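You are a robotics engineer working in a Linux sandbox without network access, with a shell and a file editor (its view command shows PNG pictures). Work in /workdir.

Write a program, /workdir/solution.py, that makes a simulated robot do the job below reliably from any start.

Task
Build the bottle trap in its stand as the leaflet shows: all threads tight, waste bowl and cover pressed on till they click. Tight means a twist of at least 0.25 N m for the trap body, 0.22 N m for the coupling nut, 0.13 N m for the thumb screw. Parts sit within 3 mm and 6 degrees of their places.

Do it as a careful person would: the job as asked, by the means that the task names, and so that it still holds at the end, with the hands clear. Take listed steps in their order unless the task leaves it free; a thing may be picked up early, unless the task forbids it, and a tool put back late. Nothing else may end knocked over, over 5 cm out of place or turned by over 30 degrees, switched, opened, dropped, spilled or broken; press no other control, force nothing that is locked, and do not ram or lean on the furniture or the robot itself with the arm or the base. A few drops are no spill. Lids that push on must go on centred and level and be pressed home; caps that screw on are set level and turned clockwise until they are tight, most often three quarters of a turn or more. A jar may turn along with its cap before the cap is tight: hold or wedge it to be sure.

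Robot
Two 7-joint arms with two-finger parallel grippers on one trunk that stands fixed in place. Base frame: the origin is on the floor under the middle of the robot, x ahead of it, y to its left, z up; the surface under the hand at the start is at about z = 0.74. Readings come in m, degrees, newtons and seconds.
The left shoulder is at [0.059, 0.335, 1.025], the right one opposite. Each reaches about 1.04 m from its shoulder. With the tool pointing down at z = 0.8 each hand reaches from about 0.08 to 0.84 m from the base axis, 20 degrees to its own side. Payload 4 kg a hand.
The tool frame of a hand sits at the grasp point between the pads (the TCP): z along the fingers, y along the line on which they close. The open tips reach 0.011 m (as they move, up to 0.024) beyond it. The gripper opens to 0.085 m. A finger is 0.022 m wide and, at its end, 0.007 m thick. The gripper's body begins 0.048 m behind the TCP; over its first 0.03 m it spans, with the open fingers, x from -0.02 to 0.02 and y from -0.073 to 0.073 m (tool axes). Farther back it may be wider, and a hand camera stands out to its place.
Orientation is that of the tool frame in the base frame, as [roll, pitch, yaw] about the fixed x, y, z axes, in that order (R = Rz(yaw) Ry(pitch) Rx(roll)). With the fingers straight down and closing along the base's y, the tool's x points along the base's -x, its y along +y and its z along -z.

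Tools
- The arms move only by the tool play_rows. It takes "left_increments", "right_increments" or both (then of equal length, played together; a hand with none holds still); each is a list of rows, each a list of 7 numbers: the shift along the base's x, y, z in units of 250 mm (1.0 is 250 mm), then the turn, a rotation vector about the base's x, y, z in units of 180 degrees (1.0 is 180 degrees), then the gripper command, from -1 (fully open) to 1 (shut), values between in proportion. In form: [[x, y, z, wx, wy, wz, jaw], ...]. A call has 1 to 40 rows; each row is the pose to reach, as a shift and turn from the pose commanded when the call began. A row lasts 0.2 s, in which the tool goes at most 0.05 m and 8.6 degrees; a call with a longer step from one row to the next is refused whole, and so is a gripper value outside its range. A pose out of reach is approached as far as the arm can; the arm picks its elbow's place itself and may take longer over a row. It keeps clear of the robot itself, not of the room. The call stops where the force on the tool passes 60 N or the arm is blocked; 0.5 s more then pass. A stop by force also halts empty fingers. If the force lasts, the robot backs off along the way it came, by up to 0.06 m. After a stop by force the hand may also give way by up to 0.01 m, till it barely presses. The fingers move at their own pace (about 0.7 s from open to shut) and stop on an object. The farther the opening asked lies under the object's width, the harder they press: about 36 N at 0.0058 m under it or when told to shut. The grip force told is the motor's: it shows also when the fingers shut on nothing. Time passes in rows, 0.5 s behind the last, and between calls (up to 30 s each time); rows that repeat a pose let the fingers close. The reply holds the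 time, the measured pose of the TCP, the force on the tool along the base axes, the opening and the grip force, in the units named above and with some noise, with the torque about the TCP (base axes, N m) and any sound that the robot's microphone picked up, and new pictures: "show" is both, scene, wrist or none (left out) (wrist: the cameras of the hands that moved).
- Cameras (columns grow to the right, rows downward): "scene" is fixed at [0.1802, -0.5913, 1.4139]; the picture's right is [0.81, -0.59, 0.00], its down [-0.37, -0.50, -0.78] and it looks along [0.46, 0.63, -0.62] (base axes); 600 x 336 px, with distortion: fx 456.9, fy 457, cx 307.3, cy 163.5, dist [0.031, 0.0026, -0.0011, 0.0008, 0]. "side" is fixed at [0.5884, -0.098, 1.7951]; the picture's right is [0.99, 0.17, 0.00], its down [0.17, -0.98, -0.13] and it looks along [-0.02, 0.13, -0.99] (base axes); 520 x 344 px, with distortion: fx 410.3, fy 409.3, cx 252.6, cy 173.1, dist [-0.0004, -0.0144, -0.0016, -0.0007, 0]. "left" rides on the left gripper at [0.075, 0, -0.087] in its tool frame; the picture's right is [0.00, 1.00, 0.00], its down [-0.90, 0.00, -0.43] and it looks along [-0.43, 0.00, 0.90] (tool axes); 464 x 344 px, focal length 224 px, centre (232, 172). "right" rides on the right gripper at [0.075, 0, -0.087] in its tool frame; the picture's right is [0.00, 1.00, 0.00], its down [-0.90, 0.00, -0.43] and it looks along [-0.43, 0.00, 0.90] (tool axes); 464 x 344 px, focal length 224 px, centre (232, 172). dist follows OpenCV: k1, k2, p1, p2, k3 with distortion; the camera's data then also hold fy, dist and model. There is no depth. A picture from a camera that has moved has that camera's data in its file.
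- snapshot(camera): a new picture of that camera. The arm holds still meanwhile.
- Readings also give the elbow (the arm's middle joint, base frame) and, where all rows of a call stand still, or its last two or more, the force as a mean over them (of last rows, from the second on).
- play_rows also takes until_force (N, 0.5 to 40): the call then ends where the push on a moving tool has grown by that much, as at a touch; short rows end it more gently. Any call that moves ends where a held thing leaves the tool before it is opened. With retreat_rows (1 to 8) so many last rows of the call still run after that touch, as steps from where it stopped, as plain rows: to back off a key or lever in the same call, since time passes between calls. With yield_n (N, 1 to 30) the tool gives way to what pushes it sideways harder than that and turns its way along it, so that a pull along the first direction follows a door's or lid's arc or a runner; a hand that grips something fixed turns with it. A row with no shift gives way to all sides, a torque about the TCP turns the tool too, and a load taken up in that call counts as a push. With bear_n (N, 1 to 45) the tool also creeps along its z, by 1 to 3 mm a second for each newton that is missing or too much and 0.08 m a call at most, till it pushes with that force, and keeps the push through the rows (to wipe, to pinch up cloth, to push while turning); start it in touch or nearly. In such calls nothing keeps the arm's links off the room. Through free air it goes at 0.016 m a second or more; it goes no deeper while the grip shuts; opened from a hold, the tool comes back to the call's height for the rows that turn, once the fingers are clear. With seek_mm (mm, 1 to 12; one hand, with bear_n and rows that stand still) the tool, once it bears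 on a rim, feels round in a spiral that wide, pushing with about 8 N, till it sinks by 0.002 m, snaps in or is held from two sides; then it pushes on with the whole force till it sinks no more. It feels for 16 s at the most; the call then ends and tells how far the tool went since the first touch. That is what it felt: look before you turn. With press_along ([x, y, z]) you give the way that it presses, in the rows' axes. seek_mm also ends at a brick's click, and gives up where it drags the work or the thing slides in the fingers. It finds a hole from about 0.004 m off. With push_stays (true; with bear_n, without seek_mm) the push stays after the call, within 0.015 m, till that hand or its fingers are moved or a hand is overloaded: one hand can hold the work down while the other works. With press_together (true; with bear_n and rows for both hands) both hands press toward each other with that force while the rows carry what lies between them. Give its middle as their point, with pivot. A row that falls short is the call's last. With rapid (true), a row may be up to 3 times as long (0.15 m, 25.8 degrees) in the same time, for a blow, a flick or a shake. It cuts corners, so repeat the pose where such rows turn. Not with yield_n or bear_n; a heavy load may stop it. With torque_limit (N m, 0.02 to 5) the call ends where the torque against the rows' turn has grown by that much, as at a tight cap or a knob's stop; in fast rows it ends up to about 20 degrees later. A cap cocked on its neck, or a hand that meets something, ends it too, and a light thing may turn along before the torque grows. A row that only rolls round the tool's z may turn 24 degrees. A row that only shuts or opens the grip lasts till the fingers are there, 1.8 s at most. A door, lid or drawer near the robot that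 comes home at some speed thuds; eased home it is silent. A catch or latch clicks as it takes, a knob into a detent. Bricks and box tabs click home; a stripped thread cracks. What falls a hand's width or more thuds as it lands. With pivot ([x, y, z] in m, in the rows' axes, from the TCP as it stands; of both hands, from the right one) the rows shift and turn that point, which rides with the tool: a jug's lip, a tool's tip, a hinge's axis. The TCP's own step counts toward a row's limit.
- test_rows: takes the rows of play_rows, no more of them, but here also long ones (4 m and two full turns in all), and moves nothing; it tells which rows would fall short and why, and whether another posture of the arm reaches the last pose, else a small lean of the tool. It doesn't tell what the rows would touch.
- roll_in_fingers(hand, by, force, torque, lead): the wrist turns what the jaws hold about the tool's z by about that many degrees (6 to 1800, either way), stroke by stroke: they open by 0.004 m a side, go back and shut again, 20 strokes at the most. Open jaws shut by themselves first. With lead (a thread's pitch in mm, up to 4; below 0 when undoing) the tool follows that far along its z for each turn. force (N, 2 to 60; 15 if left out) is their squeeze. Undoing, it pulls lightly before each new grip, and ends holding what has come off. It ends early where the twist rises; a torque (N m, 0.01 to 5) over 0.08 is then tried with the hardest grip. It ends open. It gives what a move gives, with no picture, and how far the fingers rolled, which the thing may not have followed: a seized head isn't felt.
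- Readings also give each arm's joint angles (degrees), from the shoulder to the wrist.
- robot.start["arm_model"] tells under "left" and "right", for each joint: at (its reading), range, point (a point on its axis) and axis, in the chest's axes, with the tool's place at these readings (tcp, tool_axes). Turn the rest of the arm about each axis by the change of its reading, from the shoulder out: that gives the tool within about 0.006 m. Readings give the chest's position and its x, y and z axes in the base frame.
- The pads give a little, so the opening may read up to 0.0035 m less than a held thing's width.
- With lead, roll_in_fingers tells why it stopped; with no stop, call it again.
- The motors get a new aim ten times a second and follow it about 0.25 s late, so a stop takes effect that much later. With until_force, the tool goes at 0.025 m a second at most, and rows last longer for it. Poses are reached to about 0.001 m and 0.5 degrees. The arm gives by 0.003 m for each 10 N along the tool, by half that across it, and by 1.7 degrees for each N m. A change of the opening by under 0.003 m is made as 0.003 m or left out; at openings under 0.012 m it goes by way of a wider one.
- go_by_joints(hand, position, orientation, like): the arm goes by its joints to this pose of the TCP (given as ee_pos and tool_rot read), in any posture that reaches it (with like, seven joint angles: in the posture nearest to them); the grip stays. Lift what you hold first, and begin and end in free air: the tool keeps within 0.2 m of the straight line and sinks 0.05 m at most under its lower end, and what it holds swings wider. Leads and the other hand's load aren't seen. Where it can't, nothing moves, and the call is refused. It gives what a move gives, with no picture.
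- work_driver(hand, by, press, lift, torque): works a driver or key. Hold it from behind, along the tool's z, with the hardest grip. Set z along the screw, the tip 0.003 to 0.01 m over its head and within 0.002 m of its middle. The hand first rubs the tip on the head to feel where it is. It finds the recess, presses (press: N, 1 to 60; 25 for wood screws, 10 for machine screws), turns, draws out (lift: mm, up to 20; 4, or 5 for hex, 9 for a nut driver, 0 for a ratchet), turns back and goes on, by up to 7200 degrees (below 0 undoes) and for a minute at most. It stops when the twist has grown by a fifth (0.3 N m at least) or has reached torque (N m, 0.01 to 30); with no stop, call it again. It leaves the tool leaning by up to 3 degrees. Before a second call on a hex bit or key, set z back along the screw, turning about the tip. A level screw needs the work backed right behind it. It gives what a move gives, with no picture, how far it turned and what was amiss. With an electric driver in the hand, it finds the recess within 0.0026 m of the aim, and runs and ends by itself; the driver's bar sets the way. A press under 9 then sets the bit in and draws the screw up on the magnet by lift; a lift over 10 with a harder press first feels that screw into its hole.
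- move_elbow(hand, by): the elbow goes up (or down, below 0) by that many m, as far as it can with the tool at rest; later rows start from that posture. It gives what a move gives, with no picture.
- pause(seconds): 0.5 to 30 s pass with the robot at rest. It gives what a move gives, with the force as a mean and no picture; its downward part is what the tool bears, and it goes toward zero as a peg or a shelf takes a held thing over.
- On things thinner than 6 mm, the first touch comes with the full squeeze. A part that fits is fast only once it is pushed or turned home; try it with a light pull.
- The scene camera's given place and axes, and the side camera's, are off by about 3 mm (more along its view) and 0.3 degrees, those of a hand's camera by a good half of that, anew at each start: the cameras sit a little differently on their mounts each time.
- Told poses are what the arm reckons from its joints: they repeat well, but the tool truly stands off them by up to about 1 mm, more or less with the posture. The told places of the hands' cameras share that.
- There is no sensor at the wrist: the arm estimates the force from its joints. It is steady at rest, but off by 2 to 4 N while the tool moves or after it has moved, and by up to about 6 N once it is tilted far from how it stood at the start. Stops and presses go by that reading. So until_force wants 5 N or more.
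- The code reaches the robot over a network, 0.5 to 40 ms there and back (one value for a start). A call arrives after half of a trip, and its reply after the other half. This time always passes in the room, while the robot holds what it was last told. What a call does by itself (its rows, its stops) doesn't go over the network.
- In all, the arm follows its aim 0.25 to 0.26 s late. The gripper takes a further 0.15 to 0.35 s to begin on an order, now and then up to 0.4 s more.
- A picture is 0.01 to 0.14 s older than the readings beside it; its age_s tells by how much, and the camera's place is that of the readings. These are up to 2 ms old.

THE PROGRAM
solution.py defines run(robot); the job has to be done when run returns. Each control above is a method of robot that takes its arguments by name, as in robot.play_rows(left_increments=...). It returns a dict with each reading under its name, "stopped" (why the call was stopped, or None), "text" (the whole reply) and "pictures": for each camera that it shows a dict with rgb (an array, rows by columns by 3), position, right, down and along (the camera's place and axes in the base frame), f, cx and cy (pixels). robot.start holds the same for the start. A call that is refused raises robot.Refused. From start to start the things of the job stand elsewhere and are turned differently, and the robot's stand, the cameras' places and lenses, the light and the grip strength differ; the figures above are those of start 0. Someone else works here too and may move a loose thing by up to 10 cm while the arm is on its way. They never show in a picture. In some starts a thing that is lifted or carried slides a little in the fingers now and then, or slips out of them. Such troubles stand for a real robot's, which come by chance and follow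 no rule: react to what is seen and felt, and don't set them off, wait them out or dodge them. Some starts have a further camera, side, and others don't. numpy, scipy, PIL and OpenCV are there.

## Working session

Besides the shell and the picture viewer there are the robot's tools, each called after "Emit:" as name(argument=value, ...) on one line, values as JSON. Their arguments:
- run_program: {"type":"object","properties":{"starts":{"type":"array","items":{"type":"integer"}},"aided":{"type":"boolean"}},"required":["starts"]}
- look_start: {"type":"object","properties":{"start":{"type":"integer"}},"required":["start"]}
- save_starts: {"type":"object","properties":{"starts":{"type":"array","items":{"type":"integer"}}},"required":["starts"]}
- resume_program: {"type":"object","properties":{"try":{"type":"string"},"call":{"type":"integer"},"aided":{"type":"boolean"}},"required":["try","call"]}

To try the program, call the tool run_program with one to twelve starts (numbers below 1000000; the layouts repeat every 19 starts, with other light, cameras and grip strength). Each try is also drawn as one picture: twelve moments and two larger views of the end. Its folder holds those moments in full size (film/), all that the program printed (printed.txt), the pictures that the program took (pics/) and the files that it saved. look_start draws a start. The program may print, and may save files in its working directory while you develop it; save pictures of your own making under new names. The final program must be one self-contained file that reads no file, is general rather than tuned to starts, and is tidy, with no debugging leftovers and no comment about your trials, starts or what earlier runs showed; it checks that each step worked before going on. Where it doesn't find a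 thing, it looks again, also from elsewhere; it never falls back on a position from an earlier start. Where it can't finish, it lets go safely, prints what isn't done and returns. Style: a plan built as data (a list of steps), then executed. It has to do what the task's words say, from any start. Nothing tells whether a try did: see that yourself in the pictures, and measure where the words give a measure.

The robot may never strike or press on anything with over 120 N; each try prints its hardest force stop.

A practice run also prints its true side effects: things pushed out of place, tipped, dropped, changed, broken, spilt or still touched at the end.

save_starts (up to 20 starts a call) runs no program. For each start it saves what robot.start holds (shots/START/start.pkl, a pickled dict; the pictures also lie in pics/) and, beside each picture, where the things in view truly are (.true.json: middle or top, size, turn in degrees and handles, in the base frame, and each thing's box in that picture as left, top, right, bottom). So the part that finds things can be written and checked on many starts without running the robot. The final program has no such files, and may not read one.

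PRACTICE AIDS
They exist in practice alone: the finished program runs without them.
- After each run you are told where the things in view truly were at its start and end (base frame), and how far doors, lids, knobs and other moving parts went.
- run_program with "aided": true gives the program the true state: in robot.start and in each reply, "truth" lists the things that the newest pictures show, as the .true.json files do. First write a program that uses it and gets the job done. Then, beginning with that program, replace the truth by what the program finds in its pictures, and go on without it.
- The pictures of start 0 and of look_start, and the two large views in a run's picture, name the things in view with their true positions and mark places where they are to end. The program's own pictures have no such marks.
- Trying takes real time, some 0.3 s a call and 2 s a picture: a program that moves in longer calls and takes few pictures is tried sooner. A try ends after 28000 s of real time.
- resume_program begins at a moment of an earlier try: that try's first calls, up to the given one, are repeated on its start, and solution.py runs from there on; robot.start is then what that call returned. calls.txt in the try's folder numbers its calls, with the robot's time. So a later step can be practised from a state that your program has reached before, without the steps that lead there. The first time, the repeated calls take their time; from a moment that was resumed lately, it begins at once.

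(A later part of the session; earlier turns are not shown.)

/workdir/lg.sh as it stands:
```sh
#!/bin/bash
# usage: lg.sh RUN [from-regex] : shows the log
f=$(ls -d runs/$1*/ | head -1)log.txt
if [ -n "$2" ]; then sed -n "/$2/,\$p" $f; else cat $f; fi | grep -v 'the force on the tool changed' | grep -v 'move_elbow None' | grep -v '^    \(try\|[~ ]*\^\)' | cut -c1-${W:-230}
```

```bash
cd /workdir; W=170 ./lg.sh 048_start2 | grep -v 'confirm:\|check_held\|feel:\|grip:\|let_go' | sed -n 1,110p
```

```text
  40  100.9    feel_board: right 0.33
  47  121.3    feel_board: left -0.17
  47  121.3  survey: 
      fibre washer   0.84 [640.5 -79.6 763.3] yaw -0.4 tilt 0.0 TRUE [641. -79.] yaw -90.0 tilt 0 z [0.763, 0.767]
      coupling nut   0.79 [542.1 389.6 755.9] yaw -0.7 tilt 0.2 TRUE [543. 391.] yaw -122.0 tilt 0 z [0.756, 0.785]
      waste cover    0.77 [ 666.9 -196.8  756.2] yaw -0.0 tilt 0.0 TRUE [ 667. -196.] yaw 148.0 tilt 0 z [0.756, 0.775]
      waste gasket   0.77 [550.1 -79.9 763.3] yaw 0.0 tilt 0.0 TRUE [551. -79.] yaw -90.0 tilt 0 z [0.763, 0.768]
      waste strainer 0.75 [ 455.6 -230.   756.3] yaw -0.0 tilt 0.1 TRUE [ 456. -228.] yaw 28.0 tilt 0 z [0.756, 0.775]
      hair sieve     0.74 [550.1 180.3 756.3] yaw 1.7 tilt 0.1 TRUE [551. 181.] yaw -90.0 tilt 0 z [0.756, 0.805]
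      waste bowl     0.74 [460.  -80.5 756.3] yaw 1.1 tilt 0.1 TRUE [461. -79.] yaw -90.0 tilt 0 z [0.756, 0.804]
      trap body      0.73 [616.8 390.1 787.2] yaw -0.8 tilt 91.6 TRUE [637. 352.] yaw -2.0 tilt 90 z [0.741, 0.821]
      trap cup       0.71 [460.3 180.6 756.1] yaw 59.0 tilt 0.2 TRUE [461. 181.] yaw -90.0 tilt 0 z [0.756, 0.814]
      dip pipe       0.68 [621.8 266.4 756.1] yaw 0.7 tilt 0.1 TRUE [623. 267.] yaw -53.0 tilt 0 z [0.756, 0.883]
      pipe washer    0.67 [460.1 270.5 763.3] yaw -0.1 tilt 0.0 TRUE [461. 271.] yaw -90.0 tilt 0 z [0.763, 0.77]
      thumb screw    0.67 [497.4  43.9 764.8] yaw 105.9 tilt 90.0 TRUE [476.  41.] yaw 107.0 tilt 90 z [0.754, 0.776]
      slip ring      0.65 [460.2 355.3 763.1] yaw -0.1 tilt 0.0 TRUE [461. 356.] yaw -90.0 tilt 0 z [0.763, 0.768]
      cup seal       0.45 [640.1 180.3 762.9] yaw 0.2 tilt 0.1 TRUE [641. 181.] yaw -90.0 tilt 0 z [0.763, 0.768]
 stand [584.7  50.4 755.9] yaw 0.1 tilt 0.0TRUE [586.  51.] yaw -90.0 tilt 0 z [0.756, 0.79]
  47  121.3  place ==== trap cup
  47  121.3    pick trap cup left pitch 0 w 52 cost 3.2 posture [ 0.44 38.73  9.84] -> [ 0.61 62.21  1.66]
  74  147.4    find_tower: shown 0.76 stand 0.81 yaw -0.0/-90.0 | stand 0.81 [585.1  50.6 755.9] yaw -0.0 tilt 0.0 TRUE [586.  51.] yaw -90.0 tilt 0 z [0.756, 0.79]
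  88  160.8    inspect: True 0.69 [585.1  50.7 775.6] yaw 59.0 tilt 0.4 vs [585.1  50.6 775.9] TRUE [586.  51.] yaw -89.0 tilt 0 z [0.776, 0.834]
  88  160.8  place ==== hair sieve
  88  160.8    pick hair sieve left pitch 0 w 45 cost 3.5 posture [ 0.53 48.18 -3.91] -> [ 0.62 64.42  1.83]
  94  166.1        search ['hair sieve']
 109  187.5        search: [('hair sieve', '[570.2 230.7 805.4] yaw 3.4 tilt 179.9', 'TRUE [571. 232.] yaw -90.0 tilt 0 z [0.756, 0.805]')]
 109  187.5  recover #### Trouble('moved: hair sieve')
 112  193.6  place ==== hair sieve
 112  193.6    relocate ('hair sieve', {'upright': True})
 112  193.6    relocate ('hair sieve', {})
 112  193.6    relocate ('dip pipe', {})
 112  193.6      pick dip pipe left pitch 0 w 32 cost 3.1 posture [ 0.59 62.76  7.51] -> [  0.46  47.62 -13.19]
 140  246.1      search ['dip pipe']
 155  267.7      search: [('dip pipe', '[435.4 136.3 756.1] yaw -7.4 tilt 0.1', 'TRUE [437. 137.] yaw -52.0 tilt 0 z [0.756, 0.883]')]
 155  267.7    relocate ('hair sieve', {'upright': True})
 155  267.7    relocate ('hair sieve', {})
 155  267.7    relocate ('cup seal', {})
 155  267.7      pick cup seal left pitch 0 w 6 cost 4.5 posture [ 0.61 56.55  2.65] -> [  0.72  80.8  -56.6 ]
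 182  327.8      search ['cup seal']
 198  354.3      search: [('cup seal', '[ 602.  -166.   755.8] yaw 0.1 tilt 0.0', 'TRUE [ 602. -165.] yaw -64.0 tilt 0 z [0.756, 0.761]')]
 198  354.3    relocate ('hair sieve', {'upright': True})
 198  354.3    relocate ('hair sieve', {})
 198  354.3    relocate ('trap body', {})
 198  354.3      pick trap body left pitch 90 w 59 cost 4.3 posture [  0.56  50.76 -92.77] -> [ 0.54 45.15  5.99]
 218  401.7  recover #### Trouble('the fingers missed the trap body')
 222  407.9  place ==== hair sieve
 222  407.9    relocate ('hair sieve', {'upright': True})
 222  407.9    relocate ('hair sieve', {})
 222  407.9    relocate ('pipe washer', {})
 222  407.9      pick pipe washer left pitch 6 w 8 cost 7.3 posture [  0.44  37.58 -58.18] -> [ 0.52 49.   -3.14]
 252  463.8      search ['pipe washer']
 266  484.3      search: [('pipe washer', '[463.6  78.5 756.4] yaw -0.6 tilt 0.0', 'TRUE [465.  80.] yaw -176.0 tilt 0 z [0.756, 0.763]')]
 266  484.3    relocate ('hair sieve', {'upright': True})
 266  484.3    relocate ('hair sieve', {})
 266  484.3    relocate ('coupling nut', {})
 266  484.3      pick coupling nut left pitch 0 w 51 cost 3.5 posture [ 0.49 40.81 -8.04] -> [ 0.66 66.69 26.63]
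 291  541.4      search ['coupling nut']
 306  566.4      search: [('coupling nut', '[ 490.6 -165.6  756. ] yaw -0.1 tilt 0.0', 'TRUE [ 491. -164.] yaw 148.0 tilt 0 z [0.756, 0.785]')]
 306  566.4    relocate ('hair sieve', {'upright': True})
 306  566.4    relocate ('hair sieve', {})
 306  566.4    relocate ('slip ring', {})
 306  566.4      pick slip ring left pitch 0 w 41 cost 3.0 posture [  0.41  30.29 -71.92] -> [ 0.51 41.53 63.59]
 337  631.6      search ['slip ring']
 352  656.0      search: [('slip ring', '[435.2  -0.9 756.5] yaw -0.0 tilt 0.0', 'TRUE [436.   0.] yaw 89.0 tilt 0 z [0.756, 0.761]')]
 352  656.0    relocate ('hair sieve', {'upright': True})
 352  656.0    relocate ('hair sieve', {})
 352  656.0    relocate ('dip pipe', {})
 352  656.0      pick dip pipe left pitch 0 w 32 cost 2.7 posture [ 0.46 47.69 24.97] -> [ 0.46 47.55 -5.07]
 384  717.3      search ['dip pipe']
 398  736.4      search: [('dip pipe', '[434.7 138.6 756. ] yaw 2.4 tilt 0.1', 'TRUE [436. 139.] yaw -22.0 tilt 0 z [0.756, 0.883]')]
 398  736.4    relocate ('hair sieve', {'upright': True})
 398  736.4    relocate ('hair sieve', {})
 398  736.4    relocate ('dip pipe', {})
 398  736.4      pick dip pipe left pitch 0 w 32 cost 2.8 posture [ 0.46 47.57 45.28] -> [ 0.46 47.64 15.05]
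 428  793.5      search ['dip pipe']
 441  811.5      search: [('dip pipe', '[434.8 136.9 756. ] yaw -0.2 tilt 0.1', 'TRUE [436. 138.] yaw 8.0 tilt 0 z [0.756, 0.883]')]
 441  811.5    relocate ('hair sieve', {'upright': True})
 441  811.5    relocate ('hair sieve', {})
 441  811.5    relocate ('dip pipe', {})
 441  811.5      pick dip pipe left pitch 0 w 32 cost 2.8 posture [  0.46  47.63 -42.25] -> [  0.46  47.61 -42.21]
 463  863.6      search ['dip pipe']
 475  879.9      search: [('dip pipe', '[434.8 137.9 756.1] yaw -1.3 tilt 0.1', 'TRUE [436. 139.] yaw 8.0 tilt 0 z [0.756, 0.883]')]
 475  879.9  recover #### Trouble('no hand can get at the hair sieve')
 479  888.7  place ==== hair sieve
 479  888.7    relocate ('hair sieve', {'upright': True})
 479  888.7    relocate ('hair sieve', {})
 479  888.7    relocate ('dip pipe', {})
 479  888.7      pick dip pipe left pitch 0 w 32 cost 2.9 posture [  0.46  47.54 -71.03] -> [ 0.46 47.86 18.96]
 510  948.8      search ['dip pipe']
 524  968.7      search: [('dip pipe', '[434.1 135.8 756.1] yaw -0.6 tilt 0.1', 'TRUE [435. 137.] yaw -82.0 tilt 0 z [0.756, 0.883]')]
 524  968.7    relocate ('hair sieve', {'upright': True})
 524  968.7    relocate ('hair sieve', {})
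 524  968.7    relocate ('dip pipe', {})
 524  968.7      pick dip pipe left pitch 0 w 32 cost 2.9 posture [ 0.46 47.59 77.95] -> [ 0.46 47.58 17.93]
 555 1029.7      search ['dip pipe']
 568 1047.2      search: [('dip pipe', '[434.7 137.5 756. ] yaw -0.6 tilt 0.1', 'TRUE [436. 138.] yaw -22.0 tilt 0 z [0.756, 0.883]')]
 568 1047.2    relocate ('hair sieve', {'upright': True})
 568 1047.2    relocate ('hair sieve', {})
 568 1047.2    relocate ('dip pipe', {})
 568 1047.2      pick dip pipe left pitch 0 w 32 cost 3.3 posture [   0.46   47.65 -101.81] -> [  0.46  47.85 -11.86]
 598 1102.4      search ['dip pipe']
 611 1120.1      search: [('dip pipe', '[434.5 135.1 756. ] yaw -1.7 tilt 0.1', 'TRUE [436. 136.] yaw -112.0 tilt 0 z [0.756, 0.883]')]
 611 1120.1    relocate ('hair sieve', {'upright': True})
 611 1120.1    relocate ('hair sieve', {})
 611 1120.1    relocate ('dip pipe', {})
 611 1120.1      pick dip pipe left pitch 0 w 32 cost 3.4 posture [  0.46  47.65 108.98] -> [ 0.46 47.65 18.97]
 637 1176.1      search ['dip pipe']
 650 1193.6      search: [('dip pipe', '[433.9 138.  755.9] yaw -0.9 tilt 0.1', 'TRUE [435. 139.] yaw -22.0 tilt 0 z [0.756, 0.883]')]
 650 1193.6    relocate ('hair sieve', {'upright': True})
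 650 1193.6    relocate ('hair sieve', {})
```

```bash
cd /workdir; grep -h SHORT runs/048*/log.txt | cut -c1-520 | head -20; ls runs/048_start1 runs/048_start1/film | head -40
```

```text
runs/048_start1:
calls.txt
film
film.png
log.txt
pics
printed.txt
solution.py
states.pkl
views.pkl

runs/048_start1/film:
00_0s.png
01_61s.png
02_144s.png
03_230s.png
04_359s.png
05_549s.png
06_834s.png
07_1025s.png
08_1265s.png
09_1558s.png
10_1918s.png
11_2346s.png
```

```bash
cd /workdir; W=190 ./lg.sh 048_start1 | grep  '====\|####\|relocate\|search\|level_ring' | sed -n 1,90p
```

```text
  44  112.3  place ==== trap cup
  87  159.1  place ==== hair sieve
 122  199.2  place ==== cup seal
 181  260.3  recover #### Misplaced('the cup seal does not sit right')
 184  266.9  place ==== cup seal
 184  266.9    level_ring 
 247  343.7  recover #### Misplaced('the cup seal does not sit right')
 250  351.2  place ==== cup seal
 250  351.2    level_ring 
 303  415.2  recover #### Misplaced('the cup seal does not sit right')
 306  422.7  place ==== cup seal
 306  422.7    level_ring 
 373  495.4  recover #### Misplaced('the cup seal does not sit right')
 376  502.7  place ==== cup seal
 376  502.7    level_ring 
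 445  576.7  recover #### Misplaced('the cup seal does not sit right')
 448  584.2  place ==== cup seal
 448  584.2    level_ring 
 519  660.1  recover #### Misplaced('the cup seal does not sit right')
 522  667.4  place ==== cup seal
 522  667.4    level_ring 
 588  740.0  recover #### Misplaced('the cup seal does not sit right')
 591  747.6  place ==== cup seal
 591  747.6    level_ring 
 652  815.8  recover #### Misplaced('the cup seal does not sit right')
 655  822.8  place ==== cup seal
 655  822.8    level_ring 
 726  900.7  recover #### Misplaced('the cup seal does not sit right')
 729  908.2  place ==== cup seal
 729  908.2    level_ring 
 795  983.8  recover #### Misplaced('the cup seal does not sit right')
 798  991.4  place ==== cup seal
 798  991.4    level_ring 
 848 1052.6  place ==== trap body
 892 1108.2  screw ==== trap body
 993 1238.2  place ==== dip pipe
1029 1283.8  place ==== pipe washer
1084 1338.9  place ==== slip ring
1131 1396.4  place ==== coupling nut
1172 1445.1  screw ==== coupling nut
1264 1572.6  place ==== waste bowl
1307 1620.3  press ==== waste bowl
1335 1647.7  place ==== waste gasket
1382 1695.3  place ==== fibre washer
1430 1748.4  place ==== waste strainer
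1471 1791.3  place ==== thumb screw
1515 1840.8  screw ==== thumb screw
1550 1883.8  recover #### Trouble('the fingers missed the thumb screw')
1560 1901.1  screw ==== thumb screw
1564 1908.5  recover #### TowerMoved('the waste bowl is not where it was')
1582 1939.6  screw ==== thumb screw
1587 1952.2  recover #### TowerMoved('the waste bowl is not where it was')
1604 1981.2  screw ==== thumb screw
1610 1994.6  recover #### TowerMoved('the waste bowl is not where it was')
1629 2025.7  screw ==== thumb screw
1634 2038.2  recover #### TowerMoved('the waste bowl is not where it was')
1651 2067.5  screw ==== thumb screw
1657 2080.6  recover #### TowerMoved('the waste bowl is not where it was')
1675 2111.9  screw ==== thumb screw
1680 2124.6  recover #### TowerMoved('the waste bowl is not where it was')
1697 2153.2  screw ==== thumb screw
1703 2167.2  recover #### TowerMoved('the waste bowl is not where it was')
1721 2196.5  screw ==== thumb screw
1726 2208.5  recover #### TowerMoved('the waste bowl is not where it was')
1744 2236.9  screw ==== thumb screw
1750 2250.1  recover #### TowerMoved('the waste bowl is not where it was')
1768 2280.6  screw ==== thumb screw
1773 2293.2  recover #### TowerMoved('the waste bowl is not where it was')
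1791 2322.5  screw ==== thumb screw
```

```bash
cd /workdir; W=190 ./lg.sh 048_start10 '==== waste gasket' | sed -n 1,60p;  W=190 ./lg.sh 048_start10 | grep  '####\|relocate\|level_ring' | head -20;  W=190 ./lg.sh 048_start4 | grep  '####\|relocate\|level_ring' | head -20
```

```text
 742  979.1  place ==== waste gasket
 742  979.1    pick waste gasket left pitch 0 w 8 cost 4.3 posture [ 0.67 68.06 36.06] -> [ 0.68 89.29 63.11]
 745  983.2      confirm: 0.52/0.70 [602.  -76.6 763.3] yaw -0.1 tilt 0.0 TRUE [601. -79.] yaw -90.0 tilt 0 z [0.763, 0.768]
 748  986.2      confirm: 0.71/0.70 [601.8 -77.4 763.4] yaw -0.1 tilt 0.1 TRUE [601. -79.] yaw -90.0 tilt 0 z [0.763, 0.768]
 764  998.5      grip: l [576.6 -84.6 790. ] F[0.1 1.3 1.7] T[ 0.01 -0.04  0.12] w 7.3 g 32
 768 1003.7    check_held: in hand [ -4.2 -27.1  33. ] axis [ -0.18   5.22 -57.06] | [636.6 111.1 987. ] yaw -15.3 tilt 4.9 TRUE [634. 107.] yaw -104.0 tilt 0 z [0.993, 0.999]
 768 1003.7    find_tower: shown 0.43 stand 0.71 yaw -0.2/-91.0 | waste bowl 0.62 [635.3  51.3 933.8] yaw -0.2 tilt 0.0 TRUE [636.  50.] yaw -75.0 tilt 0 z [0.934, 0.982]
 772 1007.4    check_held: in hand [ -4.4 -27.5  33. ] axis [ -0.48   5.11 -57.07] | [635.7  52.  989.6] yaw -15.0 tilt 0.5 TRUE [634.  48.] yaw -104.0 tilt 5 z [0.993, 1.005]
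 781 1014.6    let_go  part [635.2  51.3 972.2] yaw -15.0 tilt 0.1
 795 1032.3    examine: False 0.42/0.70 [634.7  50.  978.7] yaw -15.7 tilt 11.9 TRUE [633.  47.] yaw -103.0 tilt 12 z [0.971, 0.993]
 795 1032.3  recover #### Misplaced('the waste gasket does not sit right')
 798 1039.0  place ==== waste gasket
 798 1039.0    level_ring 
 810 1054.4      ! play_rows stopped in row 6 (left hand): the held thing left the tool; the commanded pose is now the measured one
 812 1057.2      feel: True l [635.9  51.6 999.4] F[0.3 1.7 3.1] T[-0.18  0.12  0.08] w 54.9 g 1 goal [635.3  51.3 988.1] 
 821 1064.9      feel: True l [636.8  51.6 999.6] F[1.7 1.7 3.2] T[-0.1   0.16  0.29] w 54.9 g 0 goal [636.3  51.1 988.1] 
 830 1072.9      feel: True l [634.   52.9 998.3] F[0.5 0.4 3.7] T[0.13 0.   0.22] w 55.6 g 2 goal [634.4  51.6 988.1] 
 839 1081.3      feel: True l [636.1  52.7 994.3] F[1.2 0.6 1.6] T[0.2  0.09 0.24] w 55.6 g 2 goal [635.6  52.3 988.1] 
 851 1096.3    examine: False 0.22/0.70 ABSENT TRUE [626.  57.] yaw -104.0 tilt 28 z [0.959, 1.0]
 851 1096.3  recover #### Misplaced('the waste gasket does not sit right')
 854 1102.4  place ==== waste gasket
 854 1102.4    search ['waste gasket']
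 924 1206.9  recover #### Trouble('not to be seen: waste gasket')
 939 1230.5    examine: False 0.19/0.70 ABSENT TRUE [626.  57.] yaw -104.0 tilt 28 z [0.959, 1.0]
 939 1230.5  place ==== waste gasket
 939 1230.5    search ['waste gasket']
1009 1334.8  recover #### Trouble('not to be seen: waste gasket')
1025 1359.6    examine: False 0.18/0.70 ABSENT TRUE [626.  57.] yaw -104.0 tilt 28 z [0.959, 1.0]
1025 1359.6  place ==== waste gasket
1025 1359.6    search ['waste gasket']
1093 1457.8  recover #### Trouble('not to be seen: waste gasket')
1108 1481.7    examine: False 0.18/0.70 ABSENT TRUE [626.  57.] yaw -104.0 tilt 28 z [0.959, 1.0]
1108 1481.7  place ==== waste gasket
1108 1481.7    search ['waste gasket']
1177 1584.2  recover #### Trouble('not to be seen: waste gasket')
1193 1609.1    examine: False 0.20/0.70 ABSENT TRUE [626.  57.] yaw -104.0 tilt 28 z [0.959, 1.0]
1193 1609.1  place ==== waste gasket
1193 1609.1    search ['waste gasket']
1264 1715.2  recover #### Trouble('not to be seen: waste gasket')
1279 1738.7    examine: False 0.22/0.70 ABSENT TRUE [626.  57.] yaw -104.0 tilt 28 z [0.959, 1.0]
1279 1738.7  place ==== waste gasket
1279 1738.7    search ['waste gasket']
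1347 1838.5  recover #### Trouble('not to be seen: waste gasket')
1362 1861.9    examine: False 0.19/0.70 ABSENT TRUE [626.  57.] yaw -104.0 tilt 28 z [0.959, 1.0]
1362 1861.9  place ==== waste gasket
1362 1861.9    search ['waste gasket']
1432 1966.5  recover #### Trouble('not to be seen: waste gasket')
1447 1989.1    examine: False 0.22/0.70 ABSENT TRUE [626.  57.] yaw -104.0 tilt 28 z [0.959, 1.0]
1447 1989.1  place ==== waste gasket
1447 1989.1    search ['waste gasket']
1514 2092.0  recover #### Trouble('not to be seen: waste gasket')
1529 2115.7    examine: False 0.21/0.70 ABSENT TRUE [626.  57.] yaw -104.0 tilt 28 z [0.959, 1.0]
1529 2115.7  place ==== waste gasket
1529 2115.7    search ['waste gasket']
1598 2221.7  recover #### Trouble('not to be seen: waste gasket')
1613 2246.3    examine: False 0.20/0.70 ABSENT TRUE [626.  57.] yaw -104.0 tilt 28 z [0.959, 1.0]
1613 2246.3  place ==== waste gasket
1613 2246.3    search ['waste gasket']
1687 2358.0  settle [0.1 0.3 0.3 0.8 0.7 0.6 0.2 0.7 0.3 0.8 0.3 0.1 0.2 0.3 0.6 0.3 0.3 0.4 0.5 0.3 0.2 0.5 0.8 0.4 0.7 0.3 0.6 0.3 0.3 0.4 1.1 0.7 0.4 0.7 0.3 0.2 0.3 0.7 0.8 0.6 0.3 0.6 0
 0.2 0.6 0.3 0.4 0.8 0.6]
 171  250.9  recover #### Misplaced('the cup seal does not sit right')
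 174  258.1    level_ring 
 199  295.4    relocate ('trap body', {'upright': True})
 449  620.2  recover #### Misplaced('the pipe washer does not sit right')
 452  626.1    level_ring 
 795 1032.3  recover #### Misplaced('the waste gasket does not sit right')
 798 1039.0    level_ring 
 851 1096.3  recover #### Misplaced('the waste gasket does not sit right')
 924 1206.9  recover #### Trouble('not to be seen: waste gasket')
1009 1334.8  recover #### Trouble('not to be seen: waste gasket')
1093 1457.8  recover #### Trouble('not to be seen: waste gasket')
1177 1584.2  recover #### Trouble('not to be seen: waste gasket')
1264 1715.2  recover #### Trouble('not to be seen: waste gasket')
1347 1838.5  recover #### Trouble('not to be seen: waste gasket')
1432 1966.5  recover #### Trouble('not to be seen: waste gasket')
1514 2092.0  recover #### Trouble('not to be seen: waste gasket')
1598 2221.7  recover #### Trouble('not to be seen: waste gasket')
 183  271.6  recover #### Trouble('the hair sieve does not go in')
 291  388.1  recover #### Misplaced('the cup seal does not sit right')
 295  396.2    level_ring 
 329  442.8    relocate ('trap body', {'upright': True})
1006 1277.9    relocate ('thumb screw', {})
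1137 1434.9  recover #### Trouble('the thumb screw does not go in')
1226 1563.7  recover #### TowerMoved('the stand is not where it was')
1265 1636.2  recover #### TowerMoved('the stand is not where it was')
1304 1709.5  recover #### TowerMoved('the stand is not where it was')
1363 1797.3  recover #### Trouble('the fingers missed the thumb screw')
1390 1838.6  recover #### TowerMoved('the stand is not where it was')
1431 1911.8  recover #### TowerMoved('the stand is not where it was')
1474 1989.2  recover #### TowerMoved('the stand is not where it was')
1513 2063.7  recover #### TowerMoved('the stand is not where it was')
1554 2138.4  recover #### TowerMoved('the stand is not where it was')
1597 2215.7  recover #### TowerMoved('the stand is not where it was')
1635 2288.6  recover #### TowerMoved('the stand is not where it was')
```

```bash
cd /workdir; W=190 ./lg.sh 048_start1 '==== cup seal' | sed -n 1,62p | grep -v '====\|####'
```

```text
 122  199.2    pick cup seal left pitch 0 w 6 cost 3.7 posture [ 0.6  55.46 53.98] -> [ 0.62 63.73 40.95]
 125  202.8      confirm: 0.46/0.45 [642.5 130.1 762.9] yaw 0.1 tilt 0.1 TRUE [641. 131.] yaw -90.0 tilt 0 z [0.763, 0.768]
 128  205.1      confirm: 0.53/0.45 [642.7 130.8 762.9] yaw 0.1 tilt 0.1 TRUE [641. 131.] yaw -90.0 tilt 0 z [0.763, 0.768]
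 144  219.3      grip: l [616.5 123.5 788.2] F[-0.5  0.8 -0.9] T[-0.15  0.02 -0.18] w 5.3 g 33
 148  223.8    check_held: in hand [  1.6 -27.3  27. ] axis [ -0.36   4.14 -57.15] | [574.5  52.9 854.9] yaw -0.2 tilt 4.3 TRUE [573.  53.] yaw -94.0 tilt 2 z [0.856, 0.863]
 148  223.8    find_tower: shown 0.59 stand 0.78 yaw -0.1/-90.0 | trap cup 0.57 [587.9   0.  775.8] yaw 60.0 tilt 0.0 TRUE [587.   1.] yaw -90.0 tilt 0 z [0.776, 0.834]
 152  227.3    check_held: in hand [  1.5 -27.3  27. ] axis [ -0.9    3.86 -57.16] | [587.9   0.5 852.1] yaw -0.1 tilt 0.4 TRUE [587.   0.] yaw -94.0 tilt 3 z [0.852, 0.861]
 166  238.4    let_go  part [588.    0.1 839.9] yaw -0.1 tilt 0.3
 181  260.3    examine: False 0.41/0.45 [586.2  -0.3 826.1] yaw -0.8 tilt 17.9 TRUE [586.   0.] yaw -93.0 tilt 19 z [0.815, 0.846]
 184  266.9    level_ring 
 201  291.0      feel: True r [587.3   0.5 845.7] F[ 0. -1.  2.] T[-0.01 -0.02  0.14] w 59.6 g 13 goal [587.9   0.  830.1] 
 210  299.9      feel: True r [588.3   0.6 845.3] F[1.2 0.1 1.6] T[-0.18  0.11  0.04] w 59.6 g 13 goal [588.9   0.  830.1] 
 216  306.2      feel: True r [587.   -0.1 842.8] F[ 0.9 -1.5  2.8] T[-0.03  0.25  0.1 ] w 59.6 g 13 goal [586.9   0.  830.1] 
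 225  314.4      feel: True r [588.2   0.8 845.4] F[ 1.4 -0.6  2. ] T[-0.18  0.22  0.19] w 59.6 g 13 goal [587.9   1.  830.1] 
 230  320.2      feel: True r [587.7  -0.5 841.2] F[0.6 0.6 2.3] T[-0.27  0.08  0.05] w 59.2 g 12 goal [587.9  -1.  830.1] 
 247  343.7    examine: False 0.42/0.45 [588.9  -1.6 829.6] yaw 0.9 tilt 18.8 TRUE [587.   0.] yaw -99.0 tilt 20 z [0.815, 0.846]
 250  351.2    level_ring 
 260  367.4      feel: True r [586.7  -0.2 851. ] F[0.7 0.8 2. ] T[-0.28  0.15 -0.03] w 55.2 g 0 goal [587.9   0.  830.1] 
 269  377.3      feel: True r [589.5   0.4 845.6] F[1.2 1.5 2.3] T[-0.08 -0.02 -0.01] w 56.5 g 3 goal [588.9   0.  830.1] 
 270  378.1      ! play_rows stopped in row 2 (right hand): the held thing left the tool; the commanded pose is now the measured one
 279  386.4      feel: True r [586.8   0.5 846.2] F[ 2.4 -2.7  2. ] T[0.26 0.33 0.03] w 56.1 g 2 goal [586.9   0.  830.1] 
 288  396.0      feel: True r [588.    0.5 836.1] F[ 0.9 -0.8  2.7] T[-0.07  0.17  0.09] w 57.1 g 5 goal [587.9   1.  830.1] 
 303  415.2    examine: False 0.43/0.45 [587.8  -0.4 830.8] yaw 0.5 tilt 12.2 TRUE [588.   1.] yaw -99.0 tilt 20 z [0.817, 0.843]
 306  422.7    level_ring 
 326  447.7      feel: True r [588.3   0.2 851.9] F[ 1.3 -2.8  2.5] T[0.2  0.21 0.01] w 58.8 g 14 goal [587.9   0.  830.1] 
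 335  455.4      feel: True r [588.4  -0.3 851.6] F[ 0.5 -1.3  2.9] T[-0.01  0.13  0.08] w 58.8 g 13 goal [588.9   0.  830.1] 
 344  463.1      feel: True r [587.3  -0.2 851.4] F[ 1.7 -1.5  2.4] T[0.03 0.25 0.1 ] w 58.8 g 14 goal [586.9   0.  830.1] 
 348  467.2      feel: True r [587.9   1.  851.5] F[-0.1 -0.2  3.2] T[-0.07  0.07  0.12] w 58.8 g 12 goal [587.9   1.  830.1] 
 357  475.1      feel: True r [587.8  -0.6 849.1] F[1.8 0.8 3.1] T[-0.28  0.28  0.21] w 58.4 g 12 goal [587.9  -1.  830.1] 
 373  495.4    examine: False 0.47/0.45 [587.8  -0.5 829.5] yaw -0.1 tilt 13.3 TRUE [588.   1.] yaw -100.0 tilt 22 z [0.817, 0.844]
 376  502.7    level_ring 
 394  525.6      feel: True l [588.7   0.5 848.3] F[ 0.1 -0.3  1.9] T[ 0.19  0.13 -0.11] w 58.8 g 13 goal [587.9   0.  830.1] 
 403  533.4      feel: True l [589.1   0.2 849.1] F[-0.7 -0.5  3.3] T[-0.02  0.09 -0.25] w 58.8 g 13 goal [588.9   0.  830.1] 
 412  541.5      feel: True l [587.3   0.4 848.8] F[-0.9  0.2  1.1] T[-0.03 -0.15  0.06] w 58.8 g 12 goal [586.9   0.  830.1] 
 421  549.3      feel: True l [588.4   0.8 848.8] F[-1.1  1.3  2.9] T[-0.32 -0.15 -0.02] w 58.8 g 13 goal [587.9   1.  830.1] 
 430  557.1      feel: True l [588.8  -0.5 849.2] F[-2.2  0.9  2.7] T[-0.2  -0.22 -0.03] w 58.8 g 13 goal [587.9  -1.  830.1] 
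 445  576.7    examine: False 0.35/0.45 [588.   -1.1 827. ] yaw 0.8 tilt 20.5 TRUE [587.  -2.] yaw -102.0 tilt 23 z [0.813, 0.849]
 448  584.2    level_ring 
 467  607.7      feel: True r [587.5   0.1 849.6] F[ 1.4 -0.4  1.6] T[-0.1   0.21 -0.02] w 59.2 g 13 goal [587.9   0.  830.1] 
 468  608.6      ! play_rows stopped in row 1 (right hand): the held thing left the tool; the commanded pose is now the measured one
 477  616.4      feel: True r [588.7   0.5 850.6] F[ 0.5 -2.3  1. ] T[0.18 0.17 0.02] w 59.2 g 14 goal [588.9   0.  830.1] 
 486  624.1      feel: True r [586.3  -0.1 849. ] F[-1.  -2.8  1.7] T[ 0.32 -0.03 -0.05] w 59.2 g 14 goal [586.9   0.  830.1] 
 495  632.0      feel: True r [587.    0.9 849.3] F[ 0.8 -2.1  3. ] T[0.22 0.17 0.1 ] w 58.8 g 13 goal [587.9   1.  830.1] 
 504  639.9      feel: True r [587.4  -1.6 848.6] F[ 2.2 -0.4  1.3] T[0.01 0.35 0.1 ] w 58.8 g 13 goal [587.9  -1.  830.1] 
 519  660.1    examine: False 0.39/0.45 [587.5  -0.5 828.9] yaw 0.7 tilt 14.4 TRUE [588.   1.] yaw -94.0 tilt 20 z [0.815, 0.844]
 522  667.4    level_ring 
 542  692.3      feel: True r [586.8  -0.3 845.1] F[-0.2 -2.4  2.2] T[0.13 0.11 0.07] w 59.6 g 17 goal [587.9   0.  830.1] 
 551  700.3      feel: True r [588.7  -0.5 848.9] F[ 1.1 -1.7  1.5] T[0.06 0.16 0.07] w 59.6 g 16 goal [588.9   0.  830.1] 
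 556  705.8      feel: True r [586.5  -0.1 845.1] F[-1.  -1.7  2. ] T[-0.03 -0.12  0.04] w 59.6 g 16 goal [586.9   0.  830.1] 
```

```bash
cd /workdir; for d in runs/04[2-8]_*; do [ -f $d/log.txt ] && echo $d $(grep -a 'examine:' $d/log.txt | head -40 | awk '{print $4}' | tr -d '\n' | sed 's/True/+/g; s/False/-/g' | cut -c1-30); done; head -c 1500 df1.py; echo; head -c 1500 df2.py; cat lib.py
```

```text
runs/042_start7 -+++
runs/044_start0 -++--++++
runs/044_start1
runs/044_start2 ----+
runs/044_start3 -+
runs/045_start0
runs/045_start1
runs/045_start2
runs/045_start3
runs/045_start4
runs/045_start5
runs/045_start6
runs/045_start7
runs/045_start8
runs/045_start9
runs/046_start10
runs/046_start11
runs/046_start12
runs/046_start13
runs/046_start14
runs/046_start15
runs/046_start16
runs/046_start17
runs/046_start18
runs/047_start1 -+-++++
runs/047_start2 ----++++++
runs/047_start3 +++++
runs/047_start5 -++++++++
runs/048_start1 ----------+++++
runs/048_start10 -+-++-----------
runs/048_start2
runs/048_start4 -++++++
from dimfit import *
import re
d2='runs/002_start0/pics/';d3='runs/003_start1/pics/'
DOWN=np.diag([-1.,1,-1])
def tube(ri,ro,h,z=0): return [(ri,z),(ro,z),(ro,z+h),(ri,z+h)]
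OUT=lambda z:frame(turn(EY,90),(0,0,z*MM))
M={
'cup':(lambda a,zh,R,zs,rn,H,ri,zf:Shape(Solid([(0,zh),(R,zh),(R,zs),(rn,zs),(rn,H),(ri,H),(ri,zf),(0,zf)]),Solid([(0,0),(a,0),(a,zh),(0,zh)],6)),dict(a=25.5,zh=16,R=29.3,zs=42,rn=26,H=58,ri=23.3,zf=19),['H']),
'sieve':(lambda R,H,ri:Shape(Solid([(0,0),(R,0),(R,H),(ri,H),(ri,2),(0,2)])),dict(R=22.3,H=49,ri=20),['H']),
'pipe':(lambda ri,R,z1,z2,rc,H:Shape(Solid([(ri,0),(R,0),(R,z1),(rc,z1),(rc,z2),(R,z2),(R,H),(ri,H)])),dict(ri=13,R=16,z1=71,z2=74,rc=19.5,H=127),['H']),
'nut':(lambda ri,R,H,rh,zi:Shape(Solid([(ri,0),(R,0),(R,H),(rh,H),(rh,zi),(ri,zi)])),dict(ri=21.7,R=25.3,H=29,rh=17,zi=26),['H']),
'body':(lambda ri,R,z1,r1,z2,rn,H,rh,zo,ro,lo,zi:Shape(Solid([(ri,0),(R,0),(R,z1),(r1,z2),(rn,z2),(rn,H),(rh,H),(rh,zi),(ri,zi)]),Solid(tube(13,ro,lo-27,27),0,OUT(zo))),dict(ri=26.7,R=29.7,z1=62,r1=28,z2=64,rn=21,H=76,rh=17,zo=44,ro=16,lo=70,zi=60),['H']),
'bowl':(lambda ri,r0,z0,r1,z1,R,z2,rn,H,rh,zf,rb,zb:Shape(Solid([(ri,0),(r0,0),(r0,z0),(r1,z0),(r1,z1),(R,z1),(R,z2),(rn,z2),(rn,H),(rh,H),(rh,zf),(rb,zf),(rb,zb),(3.3,zb),(3.3,16),(ri,16)])),dict(ri=16.5,r0=20.5,z0=19,r1=26,z1=37,R=30,z2=40,rn=24.5,H=48,rh=22.5,zf=22,rb=6,zb=29),['H']),
'strainer':(lambda rh,r0,z0,R,H,ri,zf:Shape(Solid([(rh,0),(r0,0),(r0,z0),(R,z0),(R,H),(ri,H),(ri,zf),(rh,zf)])),dict(rh=3.5,r0=2
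from dimfit import *
import pickle
def prepd(v):
    p=dict(v['pic']);p['T']=cam(p);u,_,vt=np.linalg.svd(p['T'][:3,:3]);p['T'][:3,:3]=u@vt
    p['im']=cv2.GaussianBlur(p['rgb'].astype(np.float32),(0,0),0.6);return p
def tube(ri,ro,h,z=0): return [(ri,z),(ro,z),(ro,z+h),(ri,z+h)]
if __name__=='__main__':
  d2='runs/002_start0/pics/';d3='runs/003_start1/pics/'
  rows=[]
  def views(B,rel,yaw,names,z=0):
    out=[]
    for n in names:
        st,i=n
        D=pickle.load(open(f'runs/005_start{st}/views.pkl','rb'));b=np.array(D['truth']['trap parts board']['centre']);b[2]=0.756+z*MM
        out.append([prepd(D['views'][i]),frame(turn(EZ,yaw),b+[rel[0]*MM,rel[1]*MM,0]),[3*MM]*3+[.004,.004,.01]])
    return out
  def close(n,p,yaw=-90): return [prep(n+'.png'),frame(turn(EZ,yaw),p),[3*MM]*3+[.004,.004,.01]]
  def go(name,build,dims,vs,fixed):
    for v in vs: v[1]=coarse(v[0],v[1],build(**dims),5)
    print(name,end=' ');dims,sh=fit(build,dims,vs,fixed,R0=3,dsig=2.5);rows.append(np.hstack([draw(v[0],v[1],sh,spacing=2*MM) for v in vs[:4]]))
  go('stand',lambda a,b,h,ro,ri,H,zf:Shape(Box((-a,-b,0),(a,b,h)),Solid(tube(ri,ro,H-zf,zf),6)),dict(a=80,b=70,h=20,ro=35,ri=26,H=34,zf=20),views(0,(40,0),-90,[(8,3),(17,3),(1,4),(0,10),(8,5),(17,6),(0,9),(1,11)]),['a','b'])
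  ring=lambda ri,ro,h,a,b,l:Shape(Solid(tube(ri,ro,h,7)),Box((a,-l,0),(b,l,7)),Box((-b,-l,0),(-a,l,7)))
  go('red',ring,dict(ri=16.7,ro=20.5,h=7,a=8,b=15,l=35),[close(d2+'049_left',(.511,.271,.756)),close(d2+'047_left',(.511,.import glob as _g
for _f in sorted(_g.glob('/workdir/src/*.py')): exec(compile(open(_f).read(),_f,'exec'))
import json,pickle,time
np.set_printoptions(suppress=True,precision=3,linewidth=220)
BYNAME={p.name:p for p in PARTS};BYNAME['trap stand']=STAND;BYNAME['trap parts board']=BOARD
def truth_of(s):
    d={}
    for f in _g.glob(f'/workdir/shots/{s%19}/pics/*.true.json'):
        for t in json.load(open(f))['things']: d[t['name']]=t
    return d
def true_pose(t):
    it=BYNAME[t['name']];c=np.array(t['centre'])
    if it is BOARD: return frame(turn(EZ,t['yaw']+90),[c[0],c[1],t['foot_top_z'][0]+0.016])
    if it is STAND: return frame(turn(EZ,t['yaw']+90),[c[0],c[1],t['foot_top_z'][0]])
    if t['tilt']>20: return None
    R=turn(EZ,t['yaw']+(90 if it is CUP else 0))
    if it is BODY: c=c-R[:,0]*0.02
    return frame(R,[c[0],c[1],t['foot_top_z'][0]])
def load005(s):
    D=pickle.load(open(f'/workdir/runs/005_start{s}/views.pkl','rb'))
    return D['truth'],[(v['side'],v['tag'],View(v['pic'],frame(v['R'],v['p']),v['w'],np.eye(4))) for v in D['views']]
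def drawon(view,items,scale=2,crop=None,mask=False):
    im=np.clip(view.raw[:,:,::-1],0,255).astype(np.uint8)
    if mask: im[~view.free]=im[~view.free]//2+np.array([60,0,0],np.uint8)
    im=cv2.resize(im,None,fx=scale,fy=scale,interpolation=cv2.INTER_CUBIC)
    for sh,P in items:
        uv=view.project(apply(P,view.outline(sh,P,pixels=5/scale)[0]))
        for q in (uv+0.5)*scale-0.5: cv2.circle(im,(int(round(q[0])),int(round(q[1]))),0 if scale<2.5 else 1,(255,0,255),-1)
    if crop is not None: im=im[int(crop[1]*scale):int(crop[3]*scale),int(crop[0]*scale):int(crop[2]*scale)]
    return im[::-1,::-1].copy()
def grid(ims,cols,out='/workdir/v/a.png'):
    h=max(i.shape[0] for i in ims);w=max(i.shape[1] for i in ims)
    ims=[cv2.copyMakeBorder(i,0,h-i.shape[0],0,w-i.shape[1],0) for i in ims]
    while len(ims)%cols: ims.append(np.zeros_like(ims[0]))
    cv2.imwrite(out,np.vstack([np.hstack(ims[i:i+cols]) for i in range(0,len(ims),cols)]))
def six(P): return np.r_[P[:3,3]*1000,rotation_vector(P[:3,:3])]
def loadv(path):
    D=pickle.load(open(_g.glob(f'/workdir/runs/{path}/views.pkl')[0],'rb'))
    return D['truth'],[(v['side'],v['tag'],View(v['pic'],frame(v['R'],v['p']),v['w'],np.eye(4))) for v in D['views']]
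def loadrun(run):
    d=(_g.glob(f'/workdir/runs/{run}/')+_g.glob(f'/workdir/runs/{run}*/'))[0];V=pickle.load(open(d+'views.pkl','rb'))
    fs=[f for f in sorted(_g.glob(d+'pics/*.png'),key=lambda f:int(f.split('/')[-1].split('_')[0])) if not f.split('/')[-1].startswith('000_')]
    assert len(fs)==len(V),(len(fs),len(V))
    for v,f in zip(V,fs): v['file']=f
    return V
def mkview(v):
    t=v['told'];pic=dict(rgb=cv2.imread(v['file'])[:,:,::-1],right=t[:3,0],down=t[:3,1],along=t[:3,2],position=t[:3,3],f=v['f'],cx=v['c'][0]+0.5,cy=v['c'][1]+0.5)
    return View(pic,v['tool'],v['w'],v['mount'],v['tint'])
def others_of(v,*wo): return [(BYNAME[n].shape,p) for n,p in v['poses'].items() if n not in [i.name for i in wo]]
def around(view,point,half=60):
    u=view.project(np.array(point));u=np.clip(u,half,view.size-half);return (u[0]-half,u[1]-half,u[0]+half,u[1]+half)
def rundir(s): return _g.glob(f'/workdir/runs/04[56]_start{s}/')[0]
class FakeRobot:
    def __init__(s,start): s.start=start
def load_scene(s):
    D=pickle.load(open(rundir(s)+'scene.pkl','rb'))
    b=Builder(FakeRobot(D['start']));sc=Scene(D['board'],D['stand']);sc.backdrop=D['backdrop']
    sc.poses={BYNAME[n]:p for n,p in D['poses'].items()};sc.scores={BYNAME[n]:p for n,p in D['scores'].items()};b.scene=sc
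    return b
def survey_views(run):
    V=loadrun(run)[:10];views={'left':[],'right':[]}
    for v in V: views[v['side']].append(mkview({**v,'mount':np.eye(4),'tint':None}))
    return V,views
def recal(run):
    V,views=survey_views(run);board,stand=V[-1]['board'],V[-1]['stand'];board,stand=V[2]['board'],V[2]['stand'];found=[];mounts={}
    for side in views:
        mounts[side],poses=calibrate(views[side],[(BOARD.shape,board),(STAND.shape,stand)]);found.append(poses)
    board,stand=(blend(*pair,0.5) for pair in zip(*found))
    return V,views,mounts,found,Scene(board,stand)
def runof(s): return rundir(s).split('/')[-2]
def resurvey(s):
    V,views=survey_views(runof(s));b=load_scene(s);b.scene=Scene(V[2]['board'],V[2]['stand'])
    b.find_board=lambda:{h:views[h.side][:1] for h in b.hands}
    b.look_round=lambda h,p:views[h.side][1:]
    b.feel_board=lambda *a:None
    b.search=lambda items:print('MISSING',[i.name for i in items])
    b.survey();return b,V,views
```

```bash
cd /workdir; ls runs | tr '\n' ' '; echo; grep -l -i 'seal' e*.py x*.py s1.py dev*.py; for f in e3.py e4.py e5.py; do echo "--- $f"; head -c 1400 $f; done
```

```text
002_start0 003_start1 004_start1 005_start0 005_start1 005_start17 005_start2 005_start5 005_start8 006_start7 007_start7 008_start7 009_start7 010_start7 011_start7 012_start7 013_start7 014_start7 015_start7 016_start7 017_start7 018_start7 019_start7 020_start7 021_start7 022_start7 023_start7 024_start7 025_start7 026_start7 027_start19 027_start20 027_start21 027_start22 027_start23 027_start24 027_start25 027_start26 027_start27 027_start28 028_start7 029_start7 030_start7 031_start7 032_start7 033_start7 034_start7 035_start7 036_start7 037_start7 038_start7 039_start7 040_start7 041_start7 042_start7 043_start7 044_start0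 044_start1 044_start2 044_start3 045_start0 045_start1 045_start2 045_start3 045_start4 045_start5 045_start6 045_start7 045_start8 045_start9 046_start10 046_start11 046_start12 046_start13 046_start14 046_start15 046_start16 046_start17 046_start18 047_start1 047_start2 047_start3 047_start5 048_start1 048_start10 048_start2 048_start4 
e10.py
e5.py
e9.py
x1.py
x2.py
--- e3.py
def run(robot):
    L=Arm(robot,'left');R=Arm(robot,'right')
    np.set_printoptions(suppress=True,precision=2,linewidth=200)
    def pr(t): print(t,np.round((L.p-tgt)*1000,1),np.round(Rot.from_matrix(L.R@DOWN.T).as_rotvec(degrees=True),2),L.F,L.T)
    tgt=np.array([0.55,0.1,1.0])
    L.go(tgt,DOWN);pr('go')
    for i in range(5): L.play([[0,0,0,0,0,0,-1]]);pr('zero')
    for i in range(2): L.play([[0,0,0,0,0,0,-1]]*6);pr('zero6')
    for i in range(2): L.take(robot.pause(seconds=1));pr('pause')
    for i in range(6): L.play([[0.0003/0.25,0,0,0,0,0,-1]]);pr('x+.3')
    for i in range(6): L.play([[-0.0003/0.25,0,0,0,0,0,-1]]);pr('x-.3')
    for i in range(5): L.play([[0,0,-0.002/0.25,0,0,0,-1]]);pr('z-2')
    for i in range(3): L.play([[0,0,-0.001*k/0.25,0,0,0,-1] for k in range(1,11)]);pr('z-10')
    L.play([[0,0,0.04/0.25,0,0,0,-1]]);pr('z+40')
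    for i in range(4): L.play([[0,0,0,0,0,8*k/180,-1] for k in range(1,6)]);pr('yaw+40')
    for i in range(4): L.play([[0,0,0,0,0,-8*k/180,-1] for k in range(1,6)]);pr('yaw-40')
    o=robot.test_rows(left_increments=[[0.2,0,0,0,0,0,-1],[1.2,0,0,0,0,0,-1],[0,0,0,0,0,-0.5,-1],[0,0,0,0,0,0.5,-1]]);print(o)
    o=robot.test_rows(left_increments=[[0.1,0,0,0,0,0,-1],[0,0,0,0,0,0.9,-1],[0,0,0,0,0,1.6,-1]]);print(o)
    o=robot.test_rows(left_increments=[[0,0,0,0,0,-0.25,-1],[0,0,0,0,0,-0.5,-1],[0,0,0,0,0,-0.7,-1]]);print(o)
    L.go([0.58,0.0--- e4.py
import pickle
def run(robot):
    L=Arm(robot,'left');R=Arm(robot,'right')
    T={t['name']:t for t in robot.start['truth']}
    b=np.array(T['trap parts board']['centre']);sx,sy=b[0]+0.04,b[1]
    out=[]
    def snap(A,tag):
        p=A.snap();out.append(dict(side=A.side,tag=tag,pic=p,p=A.p,R=A.R,w=A.w))
    def yawto(A,p,y0,y1):
        n=int(np.ceil(abs(y1-y0)/8));d=np.array(p)-A.p;n=max(n,int(np.ceil(np.linalg.norm(d)/0.045)))
        A.play([[*(d*i/n/0.25),0,0,(y1-y0)*i/n/180,A.jaw] for i in range(1,n+1)])
    for A,sg in ((L,1),(R,-1)):
        out.append(dict(side=A.side,tag='start',pic=robot.start['pictures'][A.side],p=A.p,R=A.R,w=A.w))
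    R.go([0.42,-0.38,1.1],DOWN)
    for A,sg in ((L,1),(R,-1)):
        q=A.q[6]
        if q<0: yawto(A,A.p,0,-sg*180);yawto(A,A.p,0,-sg*180)
        A.go([sx-0.06,sy+sg*0.22,1.02],rz(sg*20)@DOWN);snap(A,'survey');A.info()
        c=[sx-0.05,sy+sg*0.12,0.95]
        y=20
        for y1 in (0,90,180,270):
            yawto(A,c,sg*y,sg*y1);y=y1;snap(A,'cal');A.info()
            A.jaw={0:-0.5,90:0,180:-1,270:-1}[y1]
        yawto(A,[sx+0.03,sy+sg*0.27,1.0],sg*y,sg*200);snap(A,'survey');A.info()
        yawto(A,[0.42,sg*0.38,1.1],sg*200,sg*30)
    pickle.dump(dict(views=out,truth=T),open('views.pkl','wb'))
--- e5.py
def run(robot):
    L=Arm(robot,'left');R=Arm(robot,'right');T=TRUTH
    S=T['trap stand']['centre'][:2];B=0.756
    R.go([0.42,-0.38,1.1],rz(-40)@DOWN)
    pickn(L,'trap cup',B+0.044,0.052,0,high=0.95)
    place(L,S,B+0.02+0.044,0.052,0);free(L,0.052,0.95);L.snap();tr(robot,'trap cup')
    pickn(L,'hair sieve',B+0.035,0.045,0,high=0.95)
    place(L,S,B+0.02+0.019+0.035,0.045,0,above=0.05);free(L,0.045,0.95);L.snap();tr(robot,'hair sieve')
    pickn(L,'cup seal',B+0.007,0.060,40,extra=0.01,high=0.95);L.snap()
    place(L,S,B+0.02+0.0414,0.060,40,above=0.04);free(L,0.06,0.95);L.snap();tr(robot,'cup seal')
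    pickn(L,'trap body',B+0.066,0.042,180,high=1.0);L.snap()
    place(L,S,B+0.02+0.0464+0.066,0.042,180,above=0.04);L.snap();tr(robot,'trap body')
    for i in range(8):
        L.play([[0,0,0,0,0,-6*k/180,1] for k in range(1,5)],bear_n=8,torque_limit=0.4);L.info('turn');tr(robot,'trap body')
```

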